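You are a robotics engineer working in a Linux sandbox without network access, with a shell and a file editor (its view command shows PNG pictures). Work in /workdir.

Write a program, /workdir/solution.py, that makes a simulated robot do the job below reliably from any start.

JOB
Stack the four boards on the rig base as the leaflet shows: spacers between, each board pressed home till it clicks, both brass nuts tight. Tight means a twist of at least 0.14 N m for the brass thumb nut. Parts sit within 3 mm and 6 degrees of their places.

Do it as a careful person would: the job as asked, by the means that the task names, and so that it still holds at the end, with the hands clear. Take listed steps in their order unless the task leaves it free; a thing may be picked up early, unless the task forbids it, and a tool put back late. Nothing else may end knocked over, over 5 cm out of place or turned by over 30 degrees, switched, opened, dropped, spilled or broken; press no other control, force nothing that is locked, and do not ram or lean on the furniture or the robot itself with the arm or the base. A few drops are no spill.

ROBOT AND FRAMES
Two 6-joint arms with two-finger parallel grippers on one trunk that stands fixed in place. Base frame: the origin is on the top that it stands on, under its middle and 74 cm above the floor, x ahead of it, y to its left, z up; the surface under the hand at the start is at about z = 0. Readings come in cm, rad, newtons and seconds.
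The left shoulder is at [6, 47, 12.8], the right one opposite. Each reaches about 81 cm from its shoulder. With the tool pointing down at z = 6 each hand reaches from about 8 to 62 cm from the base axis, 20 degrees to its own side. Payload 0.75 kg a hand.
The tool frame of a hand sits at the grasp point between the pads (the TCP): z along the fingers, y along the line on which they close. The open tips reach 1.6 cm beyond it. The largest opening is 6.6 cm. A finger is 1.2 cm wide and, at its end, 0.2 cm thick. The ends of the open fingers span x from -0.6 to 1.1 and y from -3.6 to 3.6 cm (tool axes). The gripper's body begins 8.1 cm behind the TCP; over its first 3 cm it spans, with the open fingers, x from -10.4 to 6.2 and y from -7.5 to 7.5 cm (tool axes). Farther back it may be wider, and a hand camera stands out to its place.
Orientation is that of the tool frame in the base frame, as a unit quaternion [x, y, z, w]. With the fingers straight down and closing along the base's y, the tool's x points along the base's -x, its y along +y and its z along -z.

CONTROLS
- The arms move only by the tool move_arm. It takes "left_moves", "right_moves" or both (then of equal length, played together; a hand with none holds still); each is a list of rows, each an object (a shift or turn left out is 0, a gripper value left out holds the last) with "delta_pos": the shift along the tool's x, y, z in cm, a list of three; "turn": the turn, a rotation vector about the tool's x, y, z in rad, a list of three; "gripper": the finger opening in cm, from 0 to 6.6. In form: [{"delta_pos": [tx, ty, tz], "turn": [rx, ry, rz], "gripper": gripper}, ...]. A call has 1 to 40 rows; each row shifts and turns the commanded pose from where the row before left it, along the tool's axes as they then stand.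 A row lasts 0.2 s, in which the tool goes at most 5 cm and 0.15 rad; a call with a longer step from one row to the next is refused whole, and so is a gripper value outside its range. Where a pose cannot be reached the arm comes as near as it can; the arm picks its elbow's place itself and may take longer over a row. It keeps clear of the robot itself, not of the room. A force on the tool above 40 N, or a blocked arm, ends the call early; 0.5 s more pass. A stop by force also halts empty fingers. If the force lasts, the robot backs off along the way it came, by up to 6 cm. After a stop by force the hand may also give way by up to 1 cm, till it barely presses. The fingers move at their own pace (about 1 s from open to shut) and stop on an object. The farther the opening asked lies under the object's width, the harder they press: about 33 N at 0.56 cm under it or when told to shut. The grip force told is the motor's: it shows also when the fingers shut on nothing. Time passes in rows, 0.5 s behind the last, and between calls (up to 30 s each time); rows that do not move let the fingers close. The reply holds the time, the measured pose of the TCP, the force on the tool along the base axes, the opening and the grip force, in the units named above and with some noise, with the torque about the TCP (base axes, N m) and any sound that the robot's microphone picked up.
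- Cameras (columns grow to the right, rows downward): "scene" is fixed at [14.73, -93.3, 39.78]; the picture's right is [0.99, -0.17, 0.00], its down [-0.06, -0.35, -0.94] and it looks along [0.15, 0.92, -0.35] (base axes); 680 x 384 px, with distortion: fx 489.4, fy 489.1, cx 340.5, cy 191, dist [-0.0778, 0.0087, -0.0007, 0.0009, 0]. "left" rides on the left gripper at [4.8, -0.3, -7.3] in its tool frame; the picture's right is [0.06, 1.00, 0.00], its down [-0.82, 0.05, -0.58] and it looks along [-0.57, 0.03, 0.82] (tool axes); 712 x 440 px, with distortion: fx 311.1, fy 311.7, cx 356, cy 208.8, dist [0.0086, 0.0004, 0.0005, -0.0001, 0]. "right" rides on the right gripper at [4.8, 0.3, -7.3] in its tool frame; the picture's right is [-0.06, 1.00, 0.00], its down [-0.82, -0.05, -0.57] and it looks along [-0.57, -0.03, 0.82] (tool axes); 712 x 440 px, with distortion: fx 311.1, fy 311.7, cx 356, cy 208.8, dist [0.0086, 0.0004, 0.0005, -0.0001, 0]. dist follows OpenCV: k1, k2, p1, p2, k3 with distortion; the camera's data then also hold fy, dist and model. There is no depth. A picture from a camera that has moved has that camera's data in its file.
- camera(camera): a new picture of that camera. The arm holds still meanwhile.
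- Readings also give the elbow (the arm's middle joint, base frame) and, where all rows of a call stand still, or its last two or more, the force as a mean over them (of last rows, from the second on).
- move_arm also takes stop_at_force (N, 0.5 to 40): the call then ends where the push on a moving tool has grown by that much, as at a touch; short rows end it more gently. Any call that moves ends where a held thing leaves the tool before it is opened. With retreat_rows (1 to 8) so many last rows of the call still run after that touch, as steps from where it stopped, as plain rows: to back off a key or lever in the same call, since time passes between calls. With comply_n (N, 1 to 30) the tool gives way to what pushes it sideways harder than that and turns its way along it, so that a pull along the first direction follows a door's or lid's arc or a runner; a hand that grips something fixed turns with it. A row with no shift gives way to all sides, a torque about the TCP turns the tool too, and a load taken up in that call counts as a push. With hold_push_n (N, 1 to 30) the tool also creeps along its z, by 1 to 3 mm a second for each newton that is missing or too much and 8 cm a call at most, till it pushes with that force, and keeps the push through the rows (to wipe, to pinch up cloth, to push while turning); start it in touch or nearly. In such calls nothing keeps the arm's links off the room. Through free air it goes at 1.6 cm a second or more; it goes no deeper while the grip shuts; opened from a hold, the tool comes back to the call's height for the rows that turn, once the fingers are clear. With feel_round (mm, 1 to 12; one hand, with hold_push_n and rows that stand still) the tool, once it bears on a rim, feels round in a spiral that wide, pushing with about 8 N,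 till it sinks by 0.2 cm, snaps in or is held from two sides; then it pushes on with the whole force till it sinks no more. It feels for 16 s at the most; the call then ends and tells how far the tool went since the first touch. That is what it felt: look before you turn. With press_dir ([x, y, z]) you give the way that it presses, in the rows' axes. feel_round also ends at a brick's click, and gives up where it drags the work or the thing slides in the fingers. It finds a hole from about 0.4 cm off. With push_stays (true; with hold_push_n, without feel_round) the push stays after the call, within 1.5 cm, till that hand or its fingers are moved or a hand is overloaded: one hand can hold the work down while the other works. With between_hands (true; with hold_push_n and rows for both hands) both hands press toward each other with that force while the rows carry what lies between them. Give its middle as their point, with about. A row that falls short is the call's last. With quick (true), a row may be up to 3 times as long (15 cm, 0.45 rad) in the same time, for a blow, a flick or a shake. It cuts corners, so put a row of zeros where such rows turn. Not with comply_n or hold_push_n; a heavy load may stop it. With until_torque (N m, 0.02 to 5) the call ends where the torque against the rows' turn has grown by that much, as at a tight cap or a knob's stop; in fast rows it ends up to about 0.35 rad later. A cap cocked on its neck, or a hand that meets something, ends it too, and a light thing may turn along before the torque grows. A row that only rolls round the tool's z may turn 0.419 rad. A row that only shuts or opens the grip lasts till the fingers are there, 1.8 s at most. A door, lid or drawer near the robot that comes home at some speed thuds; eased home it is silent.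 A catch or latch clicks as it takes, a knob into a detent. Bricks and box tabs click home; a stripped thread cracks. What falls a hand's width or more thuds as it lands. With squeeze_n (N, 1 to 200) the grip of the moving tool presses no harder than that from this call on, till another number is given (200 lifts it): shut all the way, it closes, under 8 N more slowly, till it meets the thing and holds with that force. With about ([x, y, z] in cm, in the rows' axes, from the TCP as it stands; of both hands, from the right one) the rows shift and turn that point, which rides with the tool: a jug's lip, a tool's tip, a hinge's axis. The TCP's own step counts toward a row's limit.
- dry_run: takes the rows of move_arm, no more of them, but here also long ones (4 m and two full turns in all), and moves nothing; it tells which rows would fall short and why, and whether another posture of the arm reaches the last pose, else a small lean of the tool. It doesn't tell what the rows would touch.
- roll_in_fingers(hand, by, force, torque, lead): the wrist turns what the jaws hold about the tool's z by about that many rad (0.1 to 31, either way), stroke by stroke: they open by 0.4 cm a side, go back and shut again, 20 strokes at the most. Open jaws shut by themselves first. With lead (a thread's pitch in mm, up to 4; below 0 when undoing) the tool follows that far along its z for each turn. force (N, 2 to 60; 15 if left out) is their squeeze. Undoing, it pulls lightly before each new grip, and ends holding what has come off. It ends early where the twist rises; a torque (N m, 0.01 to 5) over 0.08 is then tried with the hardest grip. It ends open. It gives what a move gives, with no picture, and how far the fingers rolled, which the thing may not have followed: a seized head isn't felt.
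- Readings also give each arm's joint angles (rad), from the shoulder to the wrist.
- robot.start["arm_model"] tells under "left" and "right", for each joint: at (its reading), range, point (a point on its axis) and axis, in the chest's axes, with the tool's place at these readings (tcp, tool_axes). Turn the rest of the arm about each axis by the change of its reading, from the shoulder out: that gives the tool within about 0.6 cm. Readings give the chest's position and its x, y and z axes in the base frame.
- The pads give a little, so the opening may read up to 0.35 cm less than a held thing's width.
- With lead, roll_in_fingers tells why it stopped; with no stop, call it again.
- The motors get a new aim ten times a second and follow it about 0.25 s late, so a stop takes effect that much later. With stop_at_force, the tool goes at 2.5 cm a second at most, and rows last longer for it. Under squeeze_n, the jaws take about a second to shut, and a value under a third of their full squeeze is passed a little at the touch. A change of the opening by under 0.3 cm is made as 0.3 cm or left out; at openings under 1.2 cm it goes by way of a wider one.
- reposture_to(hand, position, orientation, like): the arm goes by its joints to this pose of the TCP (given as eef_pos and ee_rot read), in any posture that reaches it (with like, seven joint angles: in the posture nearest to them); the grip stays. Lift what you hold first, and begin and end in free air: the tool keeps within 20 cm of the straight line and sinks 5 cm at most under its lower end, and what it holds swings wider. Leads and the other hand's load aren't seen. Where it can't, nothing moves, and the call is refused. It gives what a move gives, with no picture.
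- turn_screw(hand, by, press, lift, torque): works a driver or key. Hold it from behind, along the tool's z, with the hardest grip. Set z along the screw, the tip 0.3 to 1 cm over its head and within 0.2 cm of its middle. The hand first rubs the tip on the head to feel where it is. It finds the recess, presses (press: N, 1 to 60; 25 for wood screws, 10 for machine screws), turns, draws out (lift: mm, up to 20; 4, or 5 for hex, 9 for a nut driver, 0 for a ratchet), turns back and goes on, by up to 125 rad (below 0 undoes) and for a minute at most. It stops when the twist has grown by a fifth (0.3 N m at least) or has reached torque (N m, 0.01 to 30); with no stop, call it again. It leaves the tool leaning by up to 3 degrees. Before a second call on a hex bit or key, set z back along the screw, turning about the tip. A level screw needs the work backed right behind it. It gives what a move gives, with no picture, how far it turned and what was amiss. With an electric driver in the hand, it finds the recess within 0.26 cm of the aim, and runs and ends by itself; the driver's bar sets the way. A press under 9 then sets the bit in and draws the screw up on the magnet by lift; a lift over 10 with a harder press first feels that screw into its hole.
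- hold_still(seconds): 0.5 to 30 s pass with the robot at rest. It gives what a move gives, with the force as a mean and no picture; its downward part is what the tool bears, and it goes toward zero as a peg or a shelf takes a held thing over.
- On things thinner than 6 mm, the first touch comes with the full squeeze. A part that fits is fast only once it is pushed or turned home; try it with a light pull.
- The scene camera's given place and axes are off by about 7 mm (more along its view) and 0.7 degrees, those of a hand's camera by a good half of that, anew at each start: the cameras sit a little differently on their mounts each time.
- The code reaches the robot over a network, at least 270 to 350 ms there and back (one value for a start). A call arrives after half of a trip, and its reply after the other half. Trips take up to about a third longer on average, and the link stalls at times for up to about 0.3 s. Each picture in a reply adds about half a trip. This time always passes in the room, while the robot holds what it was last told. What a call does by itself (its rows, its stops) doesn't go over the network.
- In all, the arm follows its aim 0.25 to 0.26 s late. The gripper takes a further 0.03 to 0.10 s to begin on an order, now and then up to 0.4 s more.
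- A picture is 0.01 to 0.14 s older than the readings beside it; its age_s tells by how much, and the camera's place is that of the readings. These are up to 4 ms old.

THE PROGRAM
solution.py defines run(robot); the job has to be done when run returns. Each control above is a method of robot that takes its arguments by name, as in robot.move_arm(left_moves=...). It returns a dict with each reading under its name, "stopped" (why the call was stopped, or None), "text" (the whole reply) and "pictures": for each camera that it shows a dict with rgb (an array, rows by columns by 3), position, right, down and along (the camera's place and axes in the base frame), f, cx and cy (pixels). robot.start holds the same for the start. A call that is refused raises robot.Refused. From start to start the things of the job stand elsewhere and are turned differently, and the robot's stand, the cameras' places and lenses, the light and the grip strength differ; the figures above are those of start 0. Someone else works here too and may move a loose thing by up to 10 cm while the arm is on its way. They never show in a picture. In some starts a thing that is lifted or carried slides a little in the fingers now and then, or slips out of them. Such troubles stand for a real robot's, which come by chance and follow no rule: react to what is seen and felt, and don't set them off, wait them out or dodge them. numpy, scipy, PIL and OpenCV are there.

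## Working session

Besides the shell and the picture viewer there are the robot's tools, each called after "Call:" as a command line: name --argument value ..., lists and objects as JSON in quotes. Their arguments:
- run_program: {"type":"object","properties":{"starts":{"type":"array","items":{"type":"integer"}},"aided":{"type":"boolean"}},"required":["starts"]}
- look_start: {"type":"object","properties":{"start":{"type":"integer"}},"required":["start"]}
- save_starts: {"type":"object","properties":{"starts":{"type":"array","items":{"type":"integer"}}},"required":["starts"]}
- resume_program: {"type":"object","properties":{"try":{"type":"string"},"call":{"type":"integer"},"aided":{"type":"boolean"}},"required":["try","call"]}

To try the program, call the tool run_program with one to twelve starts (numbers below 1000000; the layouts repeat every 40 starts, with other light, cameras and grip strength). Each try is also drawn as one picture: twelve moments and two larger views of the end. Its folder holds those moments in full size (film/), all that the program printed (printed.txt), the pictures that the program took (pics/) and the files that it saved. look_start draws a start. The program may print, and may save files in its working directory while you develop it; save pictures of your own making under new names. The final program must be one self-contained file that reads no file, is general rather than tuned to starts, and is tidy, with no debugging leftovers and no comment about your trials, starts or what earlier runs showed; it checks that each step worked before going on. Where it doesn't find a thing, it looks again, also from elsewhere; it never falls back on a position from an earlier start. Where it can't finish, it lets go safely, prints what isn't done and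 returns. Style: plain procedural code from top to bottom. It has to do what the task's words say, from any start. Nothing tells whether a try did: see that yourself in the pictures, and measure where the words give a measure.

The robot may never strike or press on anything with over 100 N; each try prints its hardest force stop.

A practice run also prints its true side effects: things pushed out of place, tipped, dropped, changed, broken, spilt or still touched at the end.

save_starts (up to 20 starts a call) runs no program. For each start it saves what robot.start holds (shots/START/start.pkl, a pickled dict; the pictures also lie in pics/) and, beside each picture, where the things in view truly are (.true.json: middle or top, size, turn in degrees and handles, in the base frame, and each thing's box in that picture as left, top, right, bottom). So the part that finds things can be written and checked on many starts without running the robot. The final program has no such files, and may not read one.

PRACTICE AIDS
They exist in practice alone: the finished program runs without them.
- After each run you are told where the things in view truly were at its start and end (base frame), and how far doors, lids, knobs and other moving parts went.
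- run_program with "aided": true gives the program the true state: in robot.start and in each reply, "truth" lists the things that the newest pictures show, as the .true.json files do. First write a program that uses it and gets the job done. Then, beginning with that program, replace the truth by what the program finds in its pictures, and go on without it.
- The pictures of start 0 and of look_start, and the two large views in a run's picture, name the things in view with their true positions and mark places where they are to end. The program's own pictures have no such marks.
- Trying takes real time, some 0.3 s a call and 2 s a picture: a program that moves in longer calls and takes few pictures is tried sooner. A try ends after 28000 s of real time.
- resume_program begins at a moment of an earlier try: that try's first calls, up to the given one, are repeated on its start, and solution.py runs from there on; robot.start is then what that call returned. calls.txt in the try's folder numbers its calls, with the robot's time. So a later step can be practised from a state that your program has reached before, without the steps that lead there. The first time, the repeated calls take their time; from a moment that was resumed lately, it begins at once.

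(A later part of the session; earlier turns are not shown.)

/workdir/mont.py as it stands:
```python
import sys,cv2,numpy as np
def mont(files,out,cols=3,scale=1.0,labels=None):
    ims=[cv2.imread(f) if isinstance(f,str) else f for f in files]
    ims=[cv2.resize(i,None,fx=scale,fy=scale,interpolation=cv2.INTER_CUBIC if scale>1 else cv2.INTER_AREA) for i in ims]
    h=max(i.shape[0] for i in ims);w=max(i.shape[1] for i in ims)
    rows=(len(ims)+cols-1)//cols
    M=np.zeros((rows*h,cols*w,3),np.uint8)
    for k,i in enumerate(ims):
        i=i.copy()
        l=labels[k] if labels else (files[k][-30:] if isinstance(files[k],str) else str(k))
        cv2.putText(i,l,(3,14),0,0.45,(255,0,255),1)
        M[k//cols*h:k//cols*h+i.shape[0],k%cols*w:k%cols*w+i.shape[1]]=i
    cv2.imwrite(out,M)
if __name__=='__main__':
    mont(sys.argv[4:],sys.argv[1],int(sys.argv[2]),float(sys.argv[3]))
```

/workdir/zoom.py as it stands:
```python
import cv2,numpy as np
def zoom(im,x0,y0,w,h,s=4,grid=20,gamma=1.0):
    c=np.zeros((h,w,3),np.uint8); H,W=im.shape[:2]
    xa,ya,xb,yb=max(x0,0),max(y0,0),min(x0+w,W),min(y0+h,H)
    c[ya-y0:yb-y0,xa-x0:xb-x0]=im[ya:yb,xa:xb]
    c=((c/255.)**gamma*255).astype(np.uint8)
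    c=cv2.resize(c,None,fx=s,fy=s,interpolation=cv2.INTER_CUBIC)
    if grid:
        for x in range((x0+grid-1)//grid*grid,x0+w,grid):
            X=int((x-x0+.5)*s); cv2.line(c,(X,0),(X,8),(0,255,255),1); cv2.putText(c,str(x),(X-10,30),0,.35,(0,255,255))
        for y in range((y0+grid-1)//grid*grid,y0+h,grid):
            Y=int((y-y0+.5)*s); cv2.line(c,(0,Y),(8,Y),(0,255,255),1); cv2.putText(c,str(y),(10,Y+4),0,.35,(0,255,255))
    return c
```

View /workdir/tmp/m1.png

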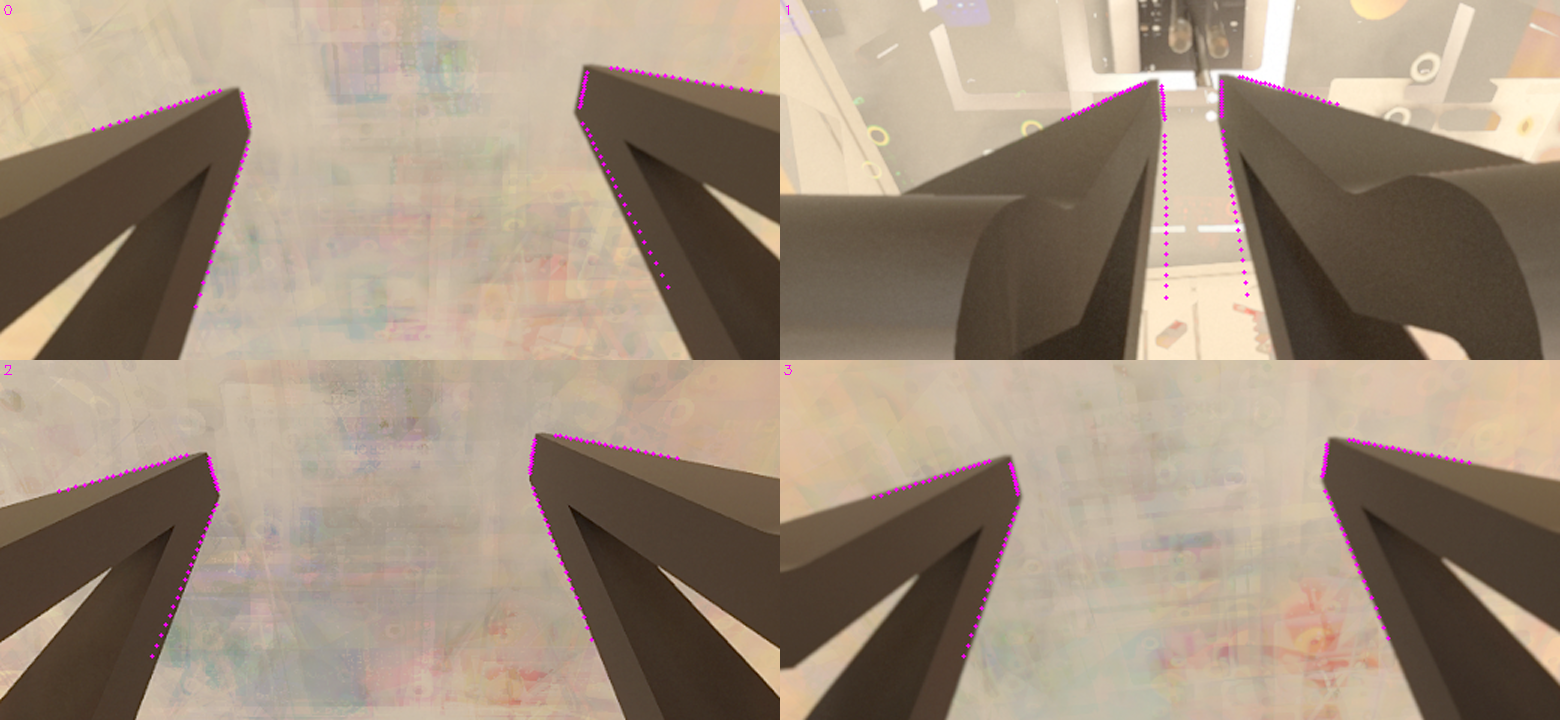

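```bash
cd /workdir; ls; ls src runs; cat src/a_geom.py src/b_edges.py
```

```text
an1.py
an2.py
an3.py
ba1.py
ba2.py
ba3.py
ba4.py
ba5.py
base0.py
cal1.py
cal2.py
dev.py
ex1.py
ex2.py
ex3.py
ex4.py
fing.py
geo.py
kin.py
lib0.py
mont.py
pics
plot.py
prof.py
runs
sfm.py
shots
solution.py
src
start0
tab.py
tab2.py
tmp
zoom.py
runs:
002_start1
004_start0
005_start0
006_start0
006_start1
006_start5
007_start3

src:
a_geom.py
b_edges.py
"""Stack four boards with spacers on the rig base and tighten the two brass nuts (right arm, hand camera).

Lengths are in cm. Poses are 4 x 4 matrices. A "read" pose is what the motors report; a "true" pose is
that reading corrected by the calibration, which the program fits to its pictures of the rig.
"""
import cv2
import numpy as np
from scipy.optimize import least_squares

# The parts. Their own x points from the short header to the long one, y along the board, z up.
ORDER = ["green", "red", "blue", "white"]
PLATE_HALF, PLATE_TOP = (4.6, 6.9), 1.2
RIG_HALF, RIG_TOP = (3.4, 5.8), 1.96
SCREW_AT, SCREW_R = (2.945, 5.345, 2.03), 0.226
HOLE_X, HOLE_Y, HOLE_R, RING_R = -0.6, 4.2, 0.285, 0.525
ROD_TOP = 9.6
BOARD_HALF, BOARD_THICK, BOARD_LYING, HEADER_HIGH = (2.8, 5.0), 0.16, 1.26, 1.05
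ROUND = {"spacer": dict(r=0.6, bore=0.26, high=1.5), "nut": dict(r=1.27, bore=0.27, high=1.7)}
LEVEL = ROUND["spacer"]["high"] + BOARD_THICK

# The hand and the arm.
TIP, OPEN = 1.6, 6.6
JOINTS = [0, 1, 3, 4, 5, 6]
X, Y, Z = np.eye(3)

S = {}  # what is known of this run: readings, calibration, the rig and the parts


class Failed(Exception):
    """A step that could not be done."""


# ---------------------------------------------------------------- poses

def rot(vector):
    return cv2.Rodrigues(np.array(vector, float))[0]


def rotvec(matrix):
    skew = np.array([matrix[2, 1] - matrix[1, 2], matrix[0, 2] - matrix[2, 0], matrix[1, 0] - matrix[0, 1]]) / 2
    sine, cosine = np.linalg.norm(skew), (np.trace(matrix) - 1) / 2
    if cosine < -0.99:
        return cv2.Rodrigues(np.ascontiguousarray(matrix))[0].ravel()
    return skew * (np.arctan2(sine, cosine) / sine if sine > 1e-12 else 1.0)


def pose(position=(0, 0, 0), axes=np.eye(3)):
    result = np.eye(4)
    result[:3, :3], result[:3, 3] = axes, position
    return result


def inverse(T):
    return pose(-T[:3, :3].T @ T[:3, 3], T[:3, :3].T)


def carry(T, points):
    return np.asarray(points, float) @ T[:3, :3].T + T[:3, 3]


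def nudge(T, step):
    """T shifted by step[:3] and turned about its own origin by step[3:], both along the outer axes."""
    return pose(T[:3, 3] + step[:3], rot(step[3:]) @ T[:3, :3])


def gap(goal, T):
    """The step by which nudge takes T to goal."""
    return np.r_[goal[:3, 3] - T[:3, 3], rotvec(goal[:3, :3] @ T[:3, :3].T)]


def lifted(T, height):
    return pose(T[:3, 3] + height * Z, T[:3, :3])


def flat(x, y, yaw, z=0.0):
    return pose([x, y, z], rot(yaw * Z))


def yaw_of(T):
    return np.arctan2(T[1, 0], T[0, 0])


def wrap(angle):
    return (angle + np.pi) % (2 * np.pi) - np.pi


def hand(position, yaw=0.0, lean=0.0):
    """A tool pose with the fingers down, the camera looking toward yaw, the fingers leant that way by lean."""
    return pose(position, rot(yaw * Z) @ rot((np.pi - lean) * Y))


# ---------------------------------------------------------------- the arm's model

def chain(q):
    """The joints' axes and points, and the read tool pose, at the six joint angles q."""
    model, T, axes, points = S["arm"], S["chest"], [], []
    for j, angle in zip(JOINTS, q):
        axis, point = np.array(model["axis"][j]) / np.linalg.norm(model["axis"][j]), np.array(model["point"][j])
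        axes.append(T[:3, :3] @ axis)
        points.append(carry(T, point))
        turn = rot(axis * (angle - model["at"][j]))
        T = T @ pose(point - turn @ point, turn)
    u, _, vt = np.linalg.svd(np.array(model["tool_axes"]).T)
    return np.array(axes), np.array(points), T @ pose(model["tcp"], u @ vt)


def jacobian(q):
    axes, points, tool = chain(q)
    return np.vstack([np.cross(axes, tool[:3, 3] - points).T, axes.T])


def link_data(q):
    """The joints' axes and points, and a measure of the torque that the arm's weight puts on each."""
    axes, points, tool = chain(q)
    masses = [(points[2], 0.7, 2), (points[3], 0.6, 3), (carry(tool, [-0.7, 0, -12]), 1.0, 6)]
    load = [sum(mass * np.cross(place - points[j], -Z) @ axes[j] for place, mass, joints in masses if j < joints)
            for j in range(6)]
    return axes, points, np.array(load) / 50


# ---------------------------------------------------------------- pictures and outlines

def project(view, camera, points):
    local = carry(inverse(camera), points)
    depth = np.maximum(local[..., 2], 0.5)
    x, y = local[..., 0] / depth, local[..., 1] / depth
    k1, k2, p1, p2, k3 = view["dist"]
    r2 = np.minimum(x * x + y * y, 9.0)
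    gain = 1 + r2 * (k1 + r2 * (k2 + r2 * k3))
    return np.stack([view["f"] * (x * gain + 2 * p1 * x * y + p2 * (r2 + 2 * x * x)) + view["cx"],
                     view["fy"] * (y * gain + p1 * (r2 + 2 * y * y) + 2 * p2 * x * y) + view["cy"]], -1)


def sample(image, pixels, method=cv2.INTER_LINEAR):
    pixels = np.atleast_2d(pixels).astype(np.float32)
    pixels = pixels[None] if pixels.ndim == 2 else pixels
    return cv2.remap(image, pixels[..., 0], pixels[..., 1], method)


# An outline has one row for each edge point: place, direction along the edge, direction outward,
# the colour mix that falls outward, and how far lower the edge shows where its side faces the camera.

def side(a, b, outward, mix, count, drop=0.0):
    a, b = np.array(a, float), np.array(b, float)
    rest = np.r_[(b - a) / np.linalg.norm(b - a), outward, mix, drop]
    return np.c_[np.linspace(a, b, count), np.tile(rest, (count, 1))]


def rectangle(half, z, mix, drop=0.0):
    (hx, hy), sides = half, []
    for s in (-1, 1):
        sides.append(side([s * hx, 0.4 - hy, z], [s * hx, hy - 0.4, z], s * X, mix, 28, drop))
        sides.append(side([0.4 - hx, s * hy, z], [hx - 0.4, s * hy, z], s * Y, mix, 18, drop))
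    return np.vstack(sides)


def circle(centre, radius, mix, count):
    angle = np.arange(count) * 2 * np.pi / count
    outward = np.c_[np.cos(angle), np.sin(angle), 0 * angle]
    return np.c_[centre + radius * outward, np.cross(Z, outward), outward, np.tile(np.r_[mix, 0], (count, 1))]


GREY = np.ones(3) / 3
COLOUR_MIX = {"green": [-0.7, 0.7, 0], "red": [0.7, -0.7, 0], "blue": [-0.7, 0, 0.7], "white": GREY}
RING_MIX = {"green": [0.8, 0.2, 0], "red": [0, 0.8, 0.2], "blue": [0.7, 0.3, -0.3], "white": [0.5, 0.5, -1.2]}


def rig_outline():
    screws = [circle(np.multiply(SCREW_AT, [sx, sy, 1]), SCREW_R, GREY, 10) for sx in (-1, 1) for sy in (-1, 1)]
    return np.vstack([rectangle(RIG_HALF, RIG_TOP, -GREY, 0.07), rectangle(PLATE_HALF, PLATE_TOP, GREY, 0.09)] + screws)


def board_outline(colour):
    edge = rectangle(BOARD_HALF, 0, COLOUR_MIX[colour], 0.025)
    beside_header = (np.abs(edge[:, 6]) > 0.5) & (np.abs(edge[:, 1]) < np.where(edge[:, 0] > 0, 2.8, 1.5))
    rings = [circle([HOLE_X, s * HOLE_Y, 0], RING_R, RING_MIX[colour], 20) for s in (-1, 1)]
    holes = [circle([HOLE_X, s * HOLE_Y, 0], HOLE_R, -GREY, 10) for s in (-1, 1)]
    return np.vstack([edge[~beside_header]] + rings + holes)


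def find_edges(view, camera, outline, place, reach):
    """Seek each outline point across its edge. Gives the points (in the outline's frame), their pixels,
    the edges' normals in the picture, and how many points were in view."""
    points = outline[:, :3].copy()
    facing = ((carry(inverse(place), camera[:3, 3]) - points) * outline[:, 6:9]).sum(1) > 0
    points[:, 2] -= facing * outline[:, 12]
    eye = inverse(place) @ camera
    pixel = project(view, eye, points)
    along = project(view, eye, points + 0.01 * outline[:, 3:6]) - pixel
    along /= np.linalg.norm(along, axis=1)[:, None] + 1e-12
    normal = along[:, ::-1] * [1, -1]
    normal *= np.sign((normal * (project(view, eye, points + 0.01 * outline[:, 6:9]) - pixel)).sum(1))[:, None]
    offsets = np.arange(-reach - 1, reach + 1.01, 0.25)
    track = pixel[:, None] + normal[:, None] * offsets[:, None]
    profile = sum((sample(view["rgb"], track + k * along[:, None], cv2.INTER_CUBIC) * outline[:, None, 9:12]).sum(2)
                  for k in (-1, 0, 1)) / 3
    fall = profile[:, :-6] - profile[:, 6:]
    best = fall[:, 1:-1].argmax(1) + 1
    before, peak, after = (fall[np.arange(len(fall)), best + k] for k in (-1, 0, 1))
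    offset = offsets[best + 3] + 0.25 * np.clip((before - after) / (2 * (before - 2 * peak + after) - 1e-6), -1, 1)
    found = pixel + normal * offset[:, None]
    in_view = sample(view["clear"], pixel, cv2.INTER_NEAREST)[0] > 0
    good = in_view & (sample(view["clear"], found, cv2.INTER_NEAREST)[0] > 0) & (peak > 7) & (peak >= np.maximum(before, after))
    return points[good], found[good], normal[good], in_view.sum()


def fit_outline(view, camera, outline, place, slack, reaches):
    """Move an outline from place till it lies on the picture's edges; slack tells how far (cm, rad) it may
    go along and about each axis. Gives its pose, the share of its visible points that fit, their number, and
    the root of the information that the picture holds on a nudge of that pose."""
    slack = np.r_[np.maximum(slack, 1e-5), 0.3]
    state = np.zeros(7)  # the nudge, and by how many pixels bright areas bleed outward
    for reach in reaches:
        points, found, normal, in_view = find_edges(view, camera, outline, nudge(place, state[:6]), reach)
        if len(points) < 8:
            return place, 0.0, 0, np.zeros((6, 6))
        bleed = edge_signs(outline, points)

        def misses(step):
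            moved = carry(nudge(place, step[:6]), points)
            return ((project(view, camera, moved) - found) * normal).sum(1) + bleed * step[6]

        for _ in range(4):
            miss = misses(state)
            slope = np.stack([(misses(state + 1e-4 * e) - miss) / 1e-4 for e in np.eye(7)], 1)
            weight = 1 / (1 + (miss / (0.1 + reach / 5)) ** 2) ** 2 / 0.5 ** 2
            normal_matrix = slope.T @ (slope * weight[:, None])
            state = state - np.linalg.solve(normal_matrix + np.diag(slack ** -2), slope.T @ (miss * weight) + state / slack ** 2)
    fitting = int((np.abs(misses(state)) < 0.8).sum())
    normal_matrix[6, 6] += slack[6] ** -2
    information = normal_matrix[:6, :6] - np.outer(normal_matrix[:6, 6], normal_matrix[6, :6]) / normal_matrix[6, 6]
    values, vectors = np.linalg.eigh(information)
    return nudge(place, state[:6]), fitting / max(in_view, 1), fitting, (vectors * np.sqrt(np.maximum(values, 0))).T


def edge_signs(outline, points):
    nearest = np.abs(points[:, None, :2] - outline[None, :, :2]).sum(2).argmin(1)
    return np.clip(outline[nearest, 9:12].sum(1), -1, 1)
```

```bash
cd /workdir; cat dev.py cal1.py; cat solution.py | head -150
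```

```text
import glob,pickle,json,sys,os,time
for f in ('src/a_geom.py','src/b_edges.py'): exec(open(f).read())
from scipy.spatial.transform import Rotation as Rot
np.set_printoptions(suppress=True,linewidth=200,precision=2)
from mont import mont
from zoom import zoom
def cam_of(p):
    u,_,vt=np.linalg.svd(np.stack([p['right'],p['down'],p['along']],1)); return pose(p['position'],u@vt)
def tool_of(r): return pose(r['right_eef_pos'],Rot.from_quat(r['right_ee_rot']).as_matrix())
exec(open('dev.py').read())
from sfm import fmask
def corrected(v,th):
    ax,pt,ld=v['link']; T=np.eye(4)
    d=th[:6]+th[12:18]*ld+th[18:24]*np.tanh(ld/0.01)
    for a,p,x in zip(ax,pt,d):
        R=rot(a*x); T=T@pose(p-R@p,R)
    return T@v['tool']
def camera(v,th): return corrected(v,th)@nudge(S['mount'],th[6:12])
def load(run,s):
    L=pickle.load(open(f'{run}/log.pkl','rb')); st=pickle.load(open(f'shots/{s}/start.pkl','rb'))
    S['arm']=st['arm_model']['right'];S['chest']=pose([0,0,12.8])
    Ms=[inverse(tool_of(r))@cam_of(c['pictures']['right']) for t,r,c in L]
    S['mount']=nudge(Ms[0],np.median([gap(m,Ms[0]) for m in Ms],0))
    V=[]
    for t,r,c in L:
        v=dict(c['pictures']['right']); v['clear']=fmask(v['rgb']).astype(np.uint8); v['clear'][:3]=0;v['clear'][-3:]=0;v['clear'][:,:3]=0;v['clear'][:,-3:]=0
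        v['rgb']=v['rgb'].astype(np.float32); v['tool']=cam_of(v)@inverse(S['mount']); v['q']=np.array(r['right_joint angles'])[JOINTS]; v['link']=link_data(v['q']); v['open']=r['right_opening'];V.append(v)
    T={t['name']:t for _,r,c in L for t in c['truth']}
    O={'rig':flat(*T['rig base']['centre'][:2],0)}
    for c in ORDER: t=T[c+' rig board']; O[c]=flat(*t['centre'][:2],np.radians(t['yaw']+90),BOARD_LYING)
    return V,O
def solve(V,obs,O,th,prior,use=None,slack=(.02,.0008)):
    names=list(O); O0=dict(O)
    def unpack(x): return x[:24],{n:nudge(O0[n],[x[24+3*k],x[25+3*k],0,0,0,x[26+3*k]]) for k,n in enumerate(names)}
    W=[]
    for i,n,rel,root in obs:
        cov=np.linalg.inv(root.T@root+1e-3*np.eye(6)); c=camera(V[i],th)[:3,3]; d=O[n][:3,3]-c
        A=np.eye(6);A[:3,3:]=-np.cross(np.eye(3),d); cov=cov*1+A@np.diag([slack[0]**2]*3+[slack[1]**2]*3)@A.T
        W.append(np.linalg.cholesky(np.linalg.inv(cov)).T)
    def res(x):
        th,O=unpack(x); cams={i:camera(V[i],th) for i in set(o[0] for o in obs)}
        return np.concatenate([w@gap(cams[i]@rel,O[n]) for w,(i,n,rel,root) in zip(W,obs) if use is None or use(i,n)]+[th/prior,x[24:]/np.r_[[.02,.02,.001],[.3,.3,.05]*4]])
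    r=least_squares(res,np.r_[th,np.zeros(15)],loss='soft_l1',x_scale=np.r_[prior,[.1,.1,.01]*5]); return unpack(r.x)+(r.cost,)
PR=np.r_[[.035]*6,[.4]*3,[.008]*3,[1e-6,.02,.02,.05,.05,1e-6],[1e-6,1e-6,1e-6,.005,.005,1e-6]]
if __name__=='__main__':
  for run,s in (('runs/006_start0',0),('runs/006_start1',1),('runs/006_start5',5)):
    V,O=load(run,s); th=np.zeros(24); OL={'rig':rig_outline(),**{c:board_outline(c) for c in ORDER}}
    # first view: brute-force offset
    v=V[0];c=camera(v,th); best=max((fit_outline(v,c,OL['rig'],nudge(O['rig'],[dx,dy,0,0,0,0]),[1,1,1,.05,.05,.08],(12,8,5,3,2,2)) for dx in np.arange(-3,3.1,1) for dy in np.arange(-3,3.1,1)),key=lambda r:r[2])
    obs=[(0,'rig',inverse(c)@best[0],best[3])]; th,_,_=solve(V,obs,O,th,PR)
    for rnd in range(3):
        obs=[]
        for i,v in enumerate(V):
            c=camera(v,th)
            for n in O:
                if np.linalg.norm(O[n][:3,3]-c[:3,3])>36 or (c[:3,2]@(O[n][:3,3]-c[:3,3]))<5: continue
                p,sh,cnt,root=fit_outline(v,c,OL[n],O[n],[.5,.5,.5,.1,.1,.1],(9,6,4,3,2,2) if rnd==0 else (4,3,2,2))
                if sh>.6 and cnt>50: obs.append((i,n,inverse(c)@p,root))
        th,O,cost=solve(V,obs,O,th,PR)
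    print(s,len(obs),'cost',cost,'\noff',np.degrees(th[:6]),'mount',th[6:9],np.degrees(th[9:12]),'sag',np.degrees(th[12:18]),'bl',np.degrees(th[18:24]))
    for i,n,rel,root in obs:
        if n=='rig': g=gap(camera(V[i],th)@rel,O[n]); print(i,n,g[:3],np.degrees(g[3:]),np.linalg.norm(root@g).round(1))
    pickle.dump((th,O,obs),open(f'tmp/cal{s}.pkl','wb'))
import numpy as np, cv2, pickle, os, time
from scipy.spatial.transform import Rotation as Rot
DOWN=np.array([[-1.,0,0],[0,1,0],[0,0,-1]])
def Rz(a): return Rot.from_rotvec([0,0,a]).as_matrix()
def Ry(a): return Rot.from_rotvec([0,a,0]).as_matrix()
def Rx(a): return Rot.from_rotvec([a,0,0]).as_matrix()
def pose(r,h='right'): return np.array(r[h+'_eef_pos'],float),Rot.from_quat(r[h+'_ee_rot']).as_matrix()
def rows_to(p0,R0,p1,R1,step=3.0,turn=0.14,grip=None,nmin=1):
    rv=Rot.from_matrix(R0.T@R1).as_rotvec(); d=np.asarray(p1)-p0
    n=max(nmin,int(np.ceil(max(np.linalg.norm(d)/step,np.linalg.norm(rv)/turn))))
    rows=[];R=R0
    for i in range(n):
        row={'delta_pos':(R.T@d/n).tolist(),'turn':(rv/n).tolist()}
        if grip is not None: row['gripper']=grip
        rows.append(row); R=R@Rot.from_rotvec(rv/n).as_matrix()
    return rows
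import numpy as np
from scipy.spatial.transform import Rotation as Rot
J6=[0,1,3,4,5,6]
def chain(am,q):
    """axes, points (base frame) and tool pose at 7 joint readings"""
    G=np.eye(3);t=np.zeros(3);A=[];Pn=[]
    for j in J6:
        a=np.array(am['axis'][j]);a/=np.linalg.norm(a);p=np.array(am['point'][j])
        A.append(G@a);Pn.append(G@p+t+[0,0,12.8])
        S=Rot.from_rotvec(a*(q[j]-am['at'][j])).as_matrix()
        t=G@(p-S@p)+t;G=G@S
    return np.array(A),np.array(Pn),G@np.array(am['tcp'])+t+[0,0,12.8],G@np.array(am['tool_axes']).T
def jac(am,q):
    A,Pn,p,R=chain(am,q); return np.vstack([np.cross(A,p-Pn).T,A.T])
def run(robot):
    r=robot.start; am=r['arm_model']['right']
    cp,cR=pose(r); log=[]
    def send(path,tag,**k):
        nonlocal r,cp,cR
        rows=[]
        for p,R in path: rows+=rows_to(cp,cR,np.array(p,float),R); cp,cR=np.array(p,float),R
        r=robot.move_arm(right_moves=rows,**k)
        log.append((tag,cp,cR,{a:b for a,b in r.items() if a not in('truth','pictures','text')}))
    P=np.array([35,-22,15.]); send([(P,DOWN)],'go')
    J=jac(am,r['right_joint angles'])
    def off(dq):
        t=J@(np.array(dq)/1000); return P+t[:3],Rot.from_rotvec(t[3:]).as_matrix()@DOWN
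    one=np.array([1,1,-1,1,1,1.])
    for i in range(8):
        send([off(-30*one)],'-'); send([off(0*one)],'rep')
    send([off(-30*one)],'-')
    for i in range(40): send([off((-20+i*.7)*one)],'ramp')
    for i in range(6): send([off(7.3*one)],'zero')
    rng=np.random.default_rng(0)
    W=np.array([8,16,-14,6,6,8.])
    for n,hold in((8,1),(16,1),(8,2)):
        for i in range(8):
            send([off(rng.normal(size=6)*25)],'-')
            send([off(W*(-1)**k*(1-k/n)*1.3) for k in range(n+1) for _ in range(hold)],'dith%d_%d'%(n,hold))
    pickle.dump((log,am),open('ctl.pkl','wb'))
```

View /workdir/start0/pics/000_scene.png

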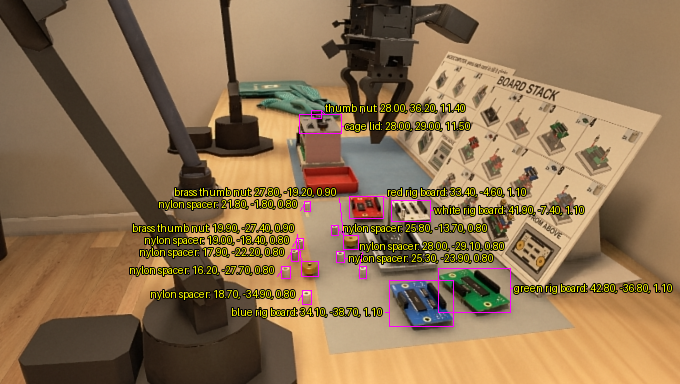

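View /workdir/start0/pics/000_right.png

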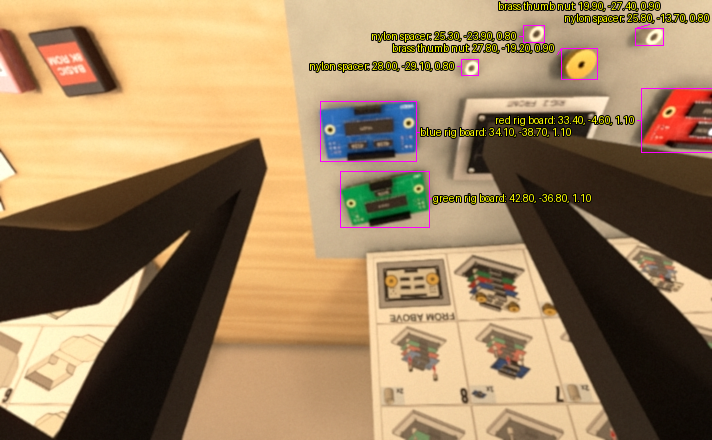

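```bash
cd /workdir; cat fing.py sfm.py mont.py zoom.py; cat ex3.py; cat shots/0/pics/*right*.true.json | head -c 3500; ls tmp | head -80
```

```text
exec(open('cal1.py').read().split("if __name__")[0])
D=[];ims=[]
for s in (0,1,5):
    V,_=load(f'runs/006_start{s}',s); th,O,obs=pickle.load(open(f'tmp/cal{s}.pkl','rb'))
    v=dict(V[0]); v['rgb']=np.median([x['rgb'] for x in V],0).astype(np.float32); v['clear']=np.ones_like(v['clear']); v['clear'][-3:]=0;v['clear'][:,:3]=0;v['clear'][:,-3:]=0
    D.append((v,nudge(S['mount'],th[6:12]),6.6,len(ims))); ims.append(v['rgb'])
    if s==0:
        L=pickle.load(open('runs/005_start0/log.pkl','rb'))
        for idx in ([23,24,25,26],):
            v=dict(v); v['rgb']=np.max([L[i][2]['pictures']['right']['rgb'] for i in idx],0).astype(np.float32); w=[L[i][1]['right_opening'] for i in idx]; print(w)
            D.append((v,D[0][1],w[-1],0))
def outl(g,w):
    xa,xb,zt,dxb,ya,dxa,dya=g[:7]; o=[]
    for s in(-1,1):
        A=np.array([xa,s*(w/2+ya),zt]);B=np.array([xb,s*w/2,zt]);A0=np.array([xa,s*w/2,zt])
        o+=[side(A0+(B-A0)*.15,B+(A0-B)*.15,-s*Y,-GREY,12),side(B+np.array([dxb,0,-1])*.3,B+np.array([dxb,0,-1])*4,-s*Y,-GREY,20),side(A+np.array([dxa,s*dya,-1])*.3,A+np.array([dxa,s*dya,-1])*2.5,Z+X,-GREY,20)]
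    return np.vstack(o)
g=np.array([.6,-.6,1.6,0,.1,.1,.35,0,0,0]); g0=g.copy()
for reach in (25,18,12,8,5,3,2,2):
    M=[]
    for v,m,w,k in D:
        ol=outl(g,w); pts,fd,nr,_=find_edges(v,flat(0,0,g[7+k])@m,ol,np.eye(4),reach); idx=np.abs(pts[:,None]-ol[None,:,:3]).sum(2).argmin(1); M.append((idx,fd,nr))
    def res(g): return np.concatenate([((project(v,flat(0,0,g[7+k])@m,outl(g,w)[idx,:3])-fd)*nr).sum(1) for (v,m,w,k),(idx,fd,nr) in zip(D,M)]+[(g-g0)*2])
    r=least_squares(res,g,loss='cauchy',f_scale=reach/4); g=r.x
print(np.round(g,3).tolist(),np.median(np.abs(r.fun)))
o=[]
for v,m,w,k in D:
    im=zoom(v['rgb'][:,:,::-1].astype(np.uint8),100,80,520,240,1,0,.6)
    for u in project(v,flat(0,0,g[7+k])@m,outl(g,w)[:,:3])-[100,80]: cv2.circle(im,(int(round(u[0])),int(round(u[1]))),1,(255,0,255),-1)
    o.append(im)
mont(o,'tmp/m1.png',2,1.5)
from geo import *
import scipy.sparse as sp, itertools, sys
def undist(p,uv):
    K=np.array([[p['f'],0,p['cx']],[0,p['fy'],p['cy']],[0,0,1]])
    return cv2.undistortPoints(np.asarray(uv,np.float64).reshape(-1,1,2),K,np.array(p['dist'],float)).reshape(-1,2)
def fmask(im):
    g=cv2.GaussianBlur(im.max(2),(0,0),1.5); d=(g<95).astype(np.uint8)
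    d=cv2.morphologyEx(d,cv2.MORPH_OPEN,np.ones((9,9),np.uint8))
    n,l=cv2.connectedComponents(d); ids=set(l[-1,:])|set(l[200:,0])|set(l[200:,-1]); ids.discard(0)
    m=np.isin(l,list(ids)).astype(np.uint8); m[:120]=0
    return cv2.dilate(m,np.ones((13,13),np.uint8))==0
def sfm(P,pairs=None):
    sift=cv2.SIFT_create(2500,contrastThreshold=0.02,enable_precise_upscale=True); F=[]
    for p in P:
        g=cv2.cvtColor(p['rgb'],cv2.COLOR_RGB2GRAY)
        k,d=sift.detectAndCompute(g,fmask(p['rgb']).astype(np.uint8))
        ok=[i for i,x in enumerate(k) if x.size<14]
        uv=np.array([k[i].pt for i in ok]); F.append((uv,undist(p,uv),d[ok]))
    par={}
    def find(a):
        while par.setdefault(a,a)!=a: a=par[a]
        return a
    bf=cv2.BFMatcher()
    poses=[campose(p) for p in P]
    def ground(i,n):
        c,R=poses[i]; d=np.c_[n,np.ones(len(n))]@R.T; return c+d*((1.5-c[2])/np.minimum(d[:,2],-.05))[:,None]
    for i,j in pairs or itertools.combinations(range(len(P)),2):
        m=[a for a,b in bf.knnMatch(F[i][2],F[j][2],k=2) if a.distance<.7*b.distance]
        if len(m)<15: continue
        a=np.array([x.queryIdx for x in m]);b=np.array([x.trainIdx for x in m])
        E,inl=cv2.findEssentialMat(F[i][1][a],F[j][1][b],np.eye(3),cv2.RANSAC,.999,.8/311)
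        if inl is None or inl.sum()<14: continue
        for x,y in zip(a[inl.ravel()>0],b[inl.ravel()>0]): par[find((i,x))]=find((j,y))
    tr={}
    for k in list(par): tr.setdefault(find(k),[]).append(k)
    tr=[t for t in tr.values() if len(t)>=3 and len(set(i for i,_ in t))==len(t)]
    X=[];T=[]
    for t in tr:
        g=np.array([ground(i,F[i][1][[k]])[0] for i,k in t]); m=np.median(g,0)
        if m[0]>50 or np.abs(g-m).max()>7: continue
        X.append(m);T.append(t)
    X=np.array(X); ci=np.array([i for t in T for i,k in t]); pi=np.array([n for n,t in enumerate(T) for _ in t]); uv=np.array([F[i][1][k] for t in T for i,k in t])
    C=np.array([c for c,R in poses]);Rs=np.array([R for c,R in poses]);C0=C.copy();R0=Rs.copy();X0=X.copy(); n=len(P)
    for it in range(40):
        D=X[pi]-C[ci]; Y=np.einsum('nij,ni->nj',Rs[ci],D); e=(Y[:,:2]/Y[:,2:]-uv)*311
        s=max(.4,8*.8**it); w=1/(1+(e**2).sum(1)/s**2)
        Jy=np.zeros((len(e),2,3));Jy[:,0,0]=Jy[:,1,1]=311/Y[:,2];Jy[:,:,2]=-311*Y[:,:2]/Y[:,2:]**2
        JX=np.einsum('nak,nik->nai',Jy,Rs[ci]); Jr=np.cross(JX,D[:,None,:])
        V=np.concatenate([-JX,Jr,JX],2)*np.sqrt(w)[:,None,None]
        cols=np.concatenate([ci[:,None]*6+np.arange(6),6*n+pi[:,None]*3+np.arange(3)],1)
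        J=sp.csr_matrix((V.ravel(),(np.repeat(np.arange(2*len(e)),9),np.repeat(cols,2,0).ravel())),shape=(2*len(e),6*n+3*len(X)))
        pw=np.r_[np.tile([.3]*3+[3]*3,n),np.tile([.02,.02,.1],len(X))]**2
        pe=np.r_[np.c_[C-C0,Rot.from_matrix(Rs@R0.transpose(0,2,1)).as_rotvec()].ravel(),(X-X0).ravel()]
        d=-sp.linalg.spsolve((J.T@J+sp.diags(pw*1.0+1e-3)).tocsc(),J.T@(e*np.sqrt(w)[:,None]).ravel()+pw*pe)
        dc=d[:6*n].reshape(n,6); C=C+dc[:,:3]; Rs=Rot.from_rotvec(dc[:,3:]).as_matrix()@Rs; X=X+d[6*n:].reshape(-1,3)
    en=np.linalg.norm(e,axis=1)
    print('pts',len(X),'median err',np.median(en),'per cam',np.bincount(ci[en<1],minlength=n))
    return C,Rs,X
if __name__=='__main__':
    L=pickle.load(open('runs/005_start0/log.pkl','rb'))
    P=[c['pictures']['right'] for t,r,c in L]
    pickle.dump(sfm(P),open('tmp/sfm5.pkl','wb'))
import sys,cv2,numpy as np
def mont(files,out,cols=3,scale=1.0,labels=None):
    ims=[cv2.imread(f) if isinstance(f,str) else f for f in files]
    ims=[cv2.resize(i,None,fx=scale,fy=scale,interpolation=cv2.INTER_CUBIC if scale>1 else cv2.INTER_AREA) for i in ims]
    h=max(i.shape[0] for i in ims);w=max(i.shape[1] for i in ims)
    rows=(len(ims)+cols-1)//cols
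    M=np.zeros((rows*h,cols*w,3),np.uint8)
    for k,i in enumerate(ims):
        i=i.copy()
        l=labels[k] if labels else (files[k][-30:] if isinstance(files[k],str) else str(k))
        cv2.putText(i,l,(3,14),0,0.45,(255,0,255),1)
        M[k//cols*h:k//cols*h+i.shape[0],k%cols*w:k%cols*w+i.shape[1]]=i
    cv2.imwrite(out,M)
if __name__=='__main__':
    mont(sys.argv[4:],sys.argv[1],int(sys.argv[2]),float(sys.argv[3]))
import cv2,numpy as np
def zoom(im,x0,y0,w,h,s=4,grid=20,gamma=1.0):
    c=np.zeros((h,w,3),np.uint8); H,W=im.shape[:2]
    xa,ya,xb,yb=max(x0,0),max(y0,0),min(x0+w,W),min(y0+h,H)
    c[ya-y0:yb-y0,xa-x0:xb-x0]=im[ya:yb,xa:xb]
    c=((c/255.)**gamma*255).astype(np.uint8)
    c=cv2.resize(c,None,fx=s,fy=s,interpolation=cv2.INTER_CUBIC)
    if grid:
        for x in range((x0+grid-1)//grid*grid,x0+w,grid):
            X=int((x-x0+.5)*s); cv2.line(c,(X,0),(X,8),(0,255,255),1); cv2.putText(c,str(x),(X-10,30),0,.35,(0,255,255))
        for y in range((y0+grid-1)//grid*grid,y0+h,grid):
            Y=int((y-y0+.5)*s); cv2.line(c,(0,Y),(8,Y),(0,255,255),1); cv2.putText(c,str(y),(10,Y+4),0,.35,(0,255,255))
    return c
def run(robot):
    r=robot.start
    rng=np.random.default_rng(1)
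    cp,cR=pose(r); log=[]; pics=[]
    def cmd(p,R,tag='',extra=0,**k):
        nonlocal r,cp,cR
        rows=rows_to(cp,cR,np.array(p,float),R,**k)+[{}]*extra
        r=robot.move_arm(right_moves=rows); cp,cR=np.array(p,float),R
        log.append((tag,cp,cR,{a:b for a,b in r.items() if a not in('truth','pictures','text')}))
    lp,lR=pose(r,'left')
    robot.move_arm(left_moves=rows_to(lp,lR,np.array([30,40,26.]),DOWN))
    for P,yaw in (([35,-22,15],0),([35,-22,15],1.57),([22,-35,8],0),([36,-8,8],1.57)):
        cmd([cp[0],cp[1],20],cR);cmd([P[0],P[1],20],Rz(yaw)@DOWN)
        for i in range(30):
            s=[.15,.4,1][i%3]
            cmd(P+rng.normal(size=3)*s*.6,Rot.from_rotvec(rng.normal(size=3)*s*.03).as_matrix()@Rz(yaw)@DOWN,'r',extra=2)
    cmd([cp[0],cp[1],20],cR)
    for P,yaw,tilt in (([35,-22,22],0,.5),([30,-22,14],0,0),([22,-30,14],0,0),([18,-20,14],0,0),([22,-8,14],0,0),([22,-8,14],1,0),([33,-6,14],1.57,0),([33,-6,6],1.57,0),([40,-8,14],1.57,0),([44,0,14],1.57,-.5),([35,-20,14],1.57,0),([35,-20,14],-1.57,0),([34,-38,14],-1.57,0),([34,-38,14],1.57,0),([43,-38,14],1.57,0),([43,-38,6],1.57,0),([24,-42,14],1.57,0),([22,-40,14],0.4,0),([22,-40,6],0.4,0),([30,-22,25],0,.4)):
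        if P[2]>cp[2]: cmd([cp[0],cp[1],P[2]],cR)
        cmd(P,Rz(yaw)@Ry(tilt)@DOWN,'p',extra=2); pics.append(('p',r,robot.camera(camera='right')))
    pickle.dump((log,robot.start['arm_model']),open('ctl.pkl','wb')); pickle.dump(pics,open('log.pkl','wb'))
{"time_s": 0.0, "things": [{"name": "nylon spacer", "centre": [17.9, -22.2, 0.8], "size": [1.1, 1.1, 1.5], "yaw": -118.0, "tilt": 0, "foot_top_z": [0.0, 1.5]}, {"name": "nylon spacer", "centre": [25.3, -23.9, 0.8], "size": [1.1, 1.1, 1.5], "yaw": -116.0, "tilt": 0, "foot_top_z": [0.0, 1.5], "box": [523, 25, 544, 42]}, {"name": "nylon spacer", "centre": [25.8, -13.7, 0.8], "size": [1.1, 1.1, 1.5], "yaw": -59.0, "tilt": 0, "foot_top_z": [0.0, 1.5], "box": [635, 28, 663, 45]}, {"name": "nylon spacer", "centre": [16.2, -27.7, 0.8], "size": [1.1, 1.1, 1.5], "yaw": -119.0, "tilt": 0, "foot_top_z": [0.0, 1.5]}, {"name": "nylon spacer", "centre": [19.0, -18.4, 0.8], "size": [1.1, 1.1, 1.5], "yaw": -109.0, "tilt": 0, "foot_top_z": [0.0, 1.5]}, {"name": "nylon spacer", "centre": [28.0, -29.1, 0.8], "size": [1.1, 1.1, 1.5], "yaw": -72.0, "tilt": 0, "foot_top_z": [0.0, 1.5], "box": [461, 59, 478, 75]}, {"name": "nylon spacer", "centre": [21.8, -1.8, 0.8], "size": [1.1, 1.1, 1.5], "yaw": 18.0, "tilt": 0, "foot_top_z": [0.0, 1.5]}, {"name": "nylon spacer", "centre": [18.7, -34.9, 0.8], "size": [1.1, 1.1, 1.5], "yaw": 158.0, "tilt": 0, "foot_top_z": [0.0, 1.5]}, {"name": "green rig board", "centre": [42.8, -36.8, 1.1], "size": [10.0, 5.6, 2.3], "yaw": -76.0, "tilt": 0, "foot_top_z": [0.0, 2.3], "box": [340, 171, 429, 227]}, {"name": "red rig board", "centre": [33.4, -4.6, 1.1], "size": [10.0, 5.6, 2.3], "yaw": -94.0, "tilt": 0, "foot_top_z": [0.0, 2.3], "box": [641, 88, 732, 152]}, {"name": "blue rig board", "centre": [34.1, -38.7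, 1.1], "size": [10.0, 5.6, 2.3], "yaw": -86.0, "tilt": 0, "foot_top_z": [0.0, 2.3], "box": [320, 101, 416, 161]}, {"name": "white rig board", "centre": [41.9, -7.4, 1.1], "size": [10.0, 5.6, 2.3], "yaw": -92.0, "tilt": 0, "foot_top_z": [0.0, 2.3]}, {"name": "brass thumb nut", "centre": [27.8, -19.2, 0.9], "size": [2.3, 2.3, 1.7], "yaw": -92.0, "tilt": 0, "foot_top_z": [0.0, 1.7], "box": [561, 48, 597, 79]}, {"name": "brass thumb nut", "centre": [19.9, -27.4, 0.9], "size": [2.3, 2.3, 1.7], "yaw": -171.0, "tilt": 0, "foot_top_z": [0.0, 1.7], "box": [498, -24, 514, -21]}, {"name": "thumb nut", "centre": [28.0, 36.2, 11.4], "size": [2.3, 2.3, 1.7], "yaw": -90.0, "tilt": 0, "foot_top_z": [10.5, 12.2]}, {"name": "cage lid", "centre": [28.0, 29.0, 11.5], "size": [16.4, 9.0, 2.5], "yaw": -90.0, "tilt": 0, "foot_top_z": [10.3, 12.8]}]}cal0.pkl
cal1.pkl
cal5.pkl
geo.pkl
m1.png
m2.png
sfm5.pkl
sfm5b.pkl
sfm5c.pkl
```

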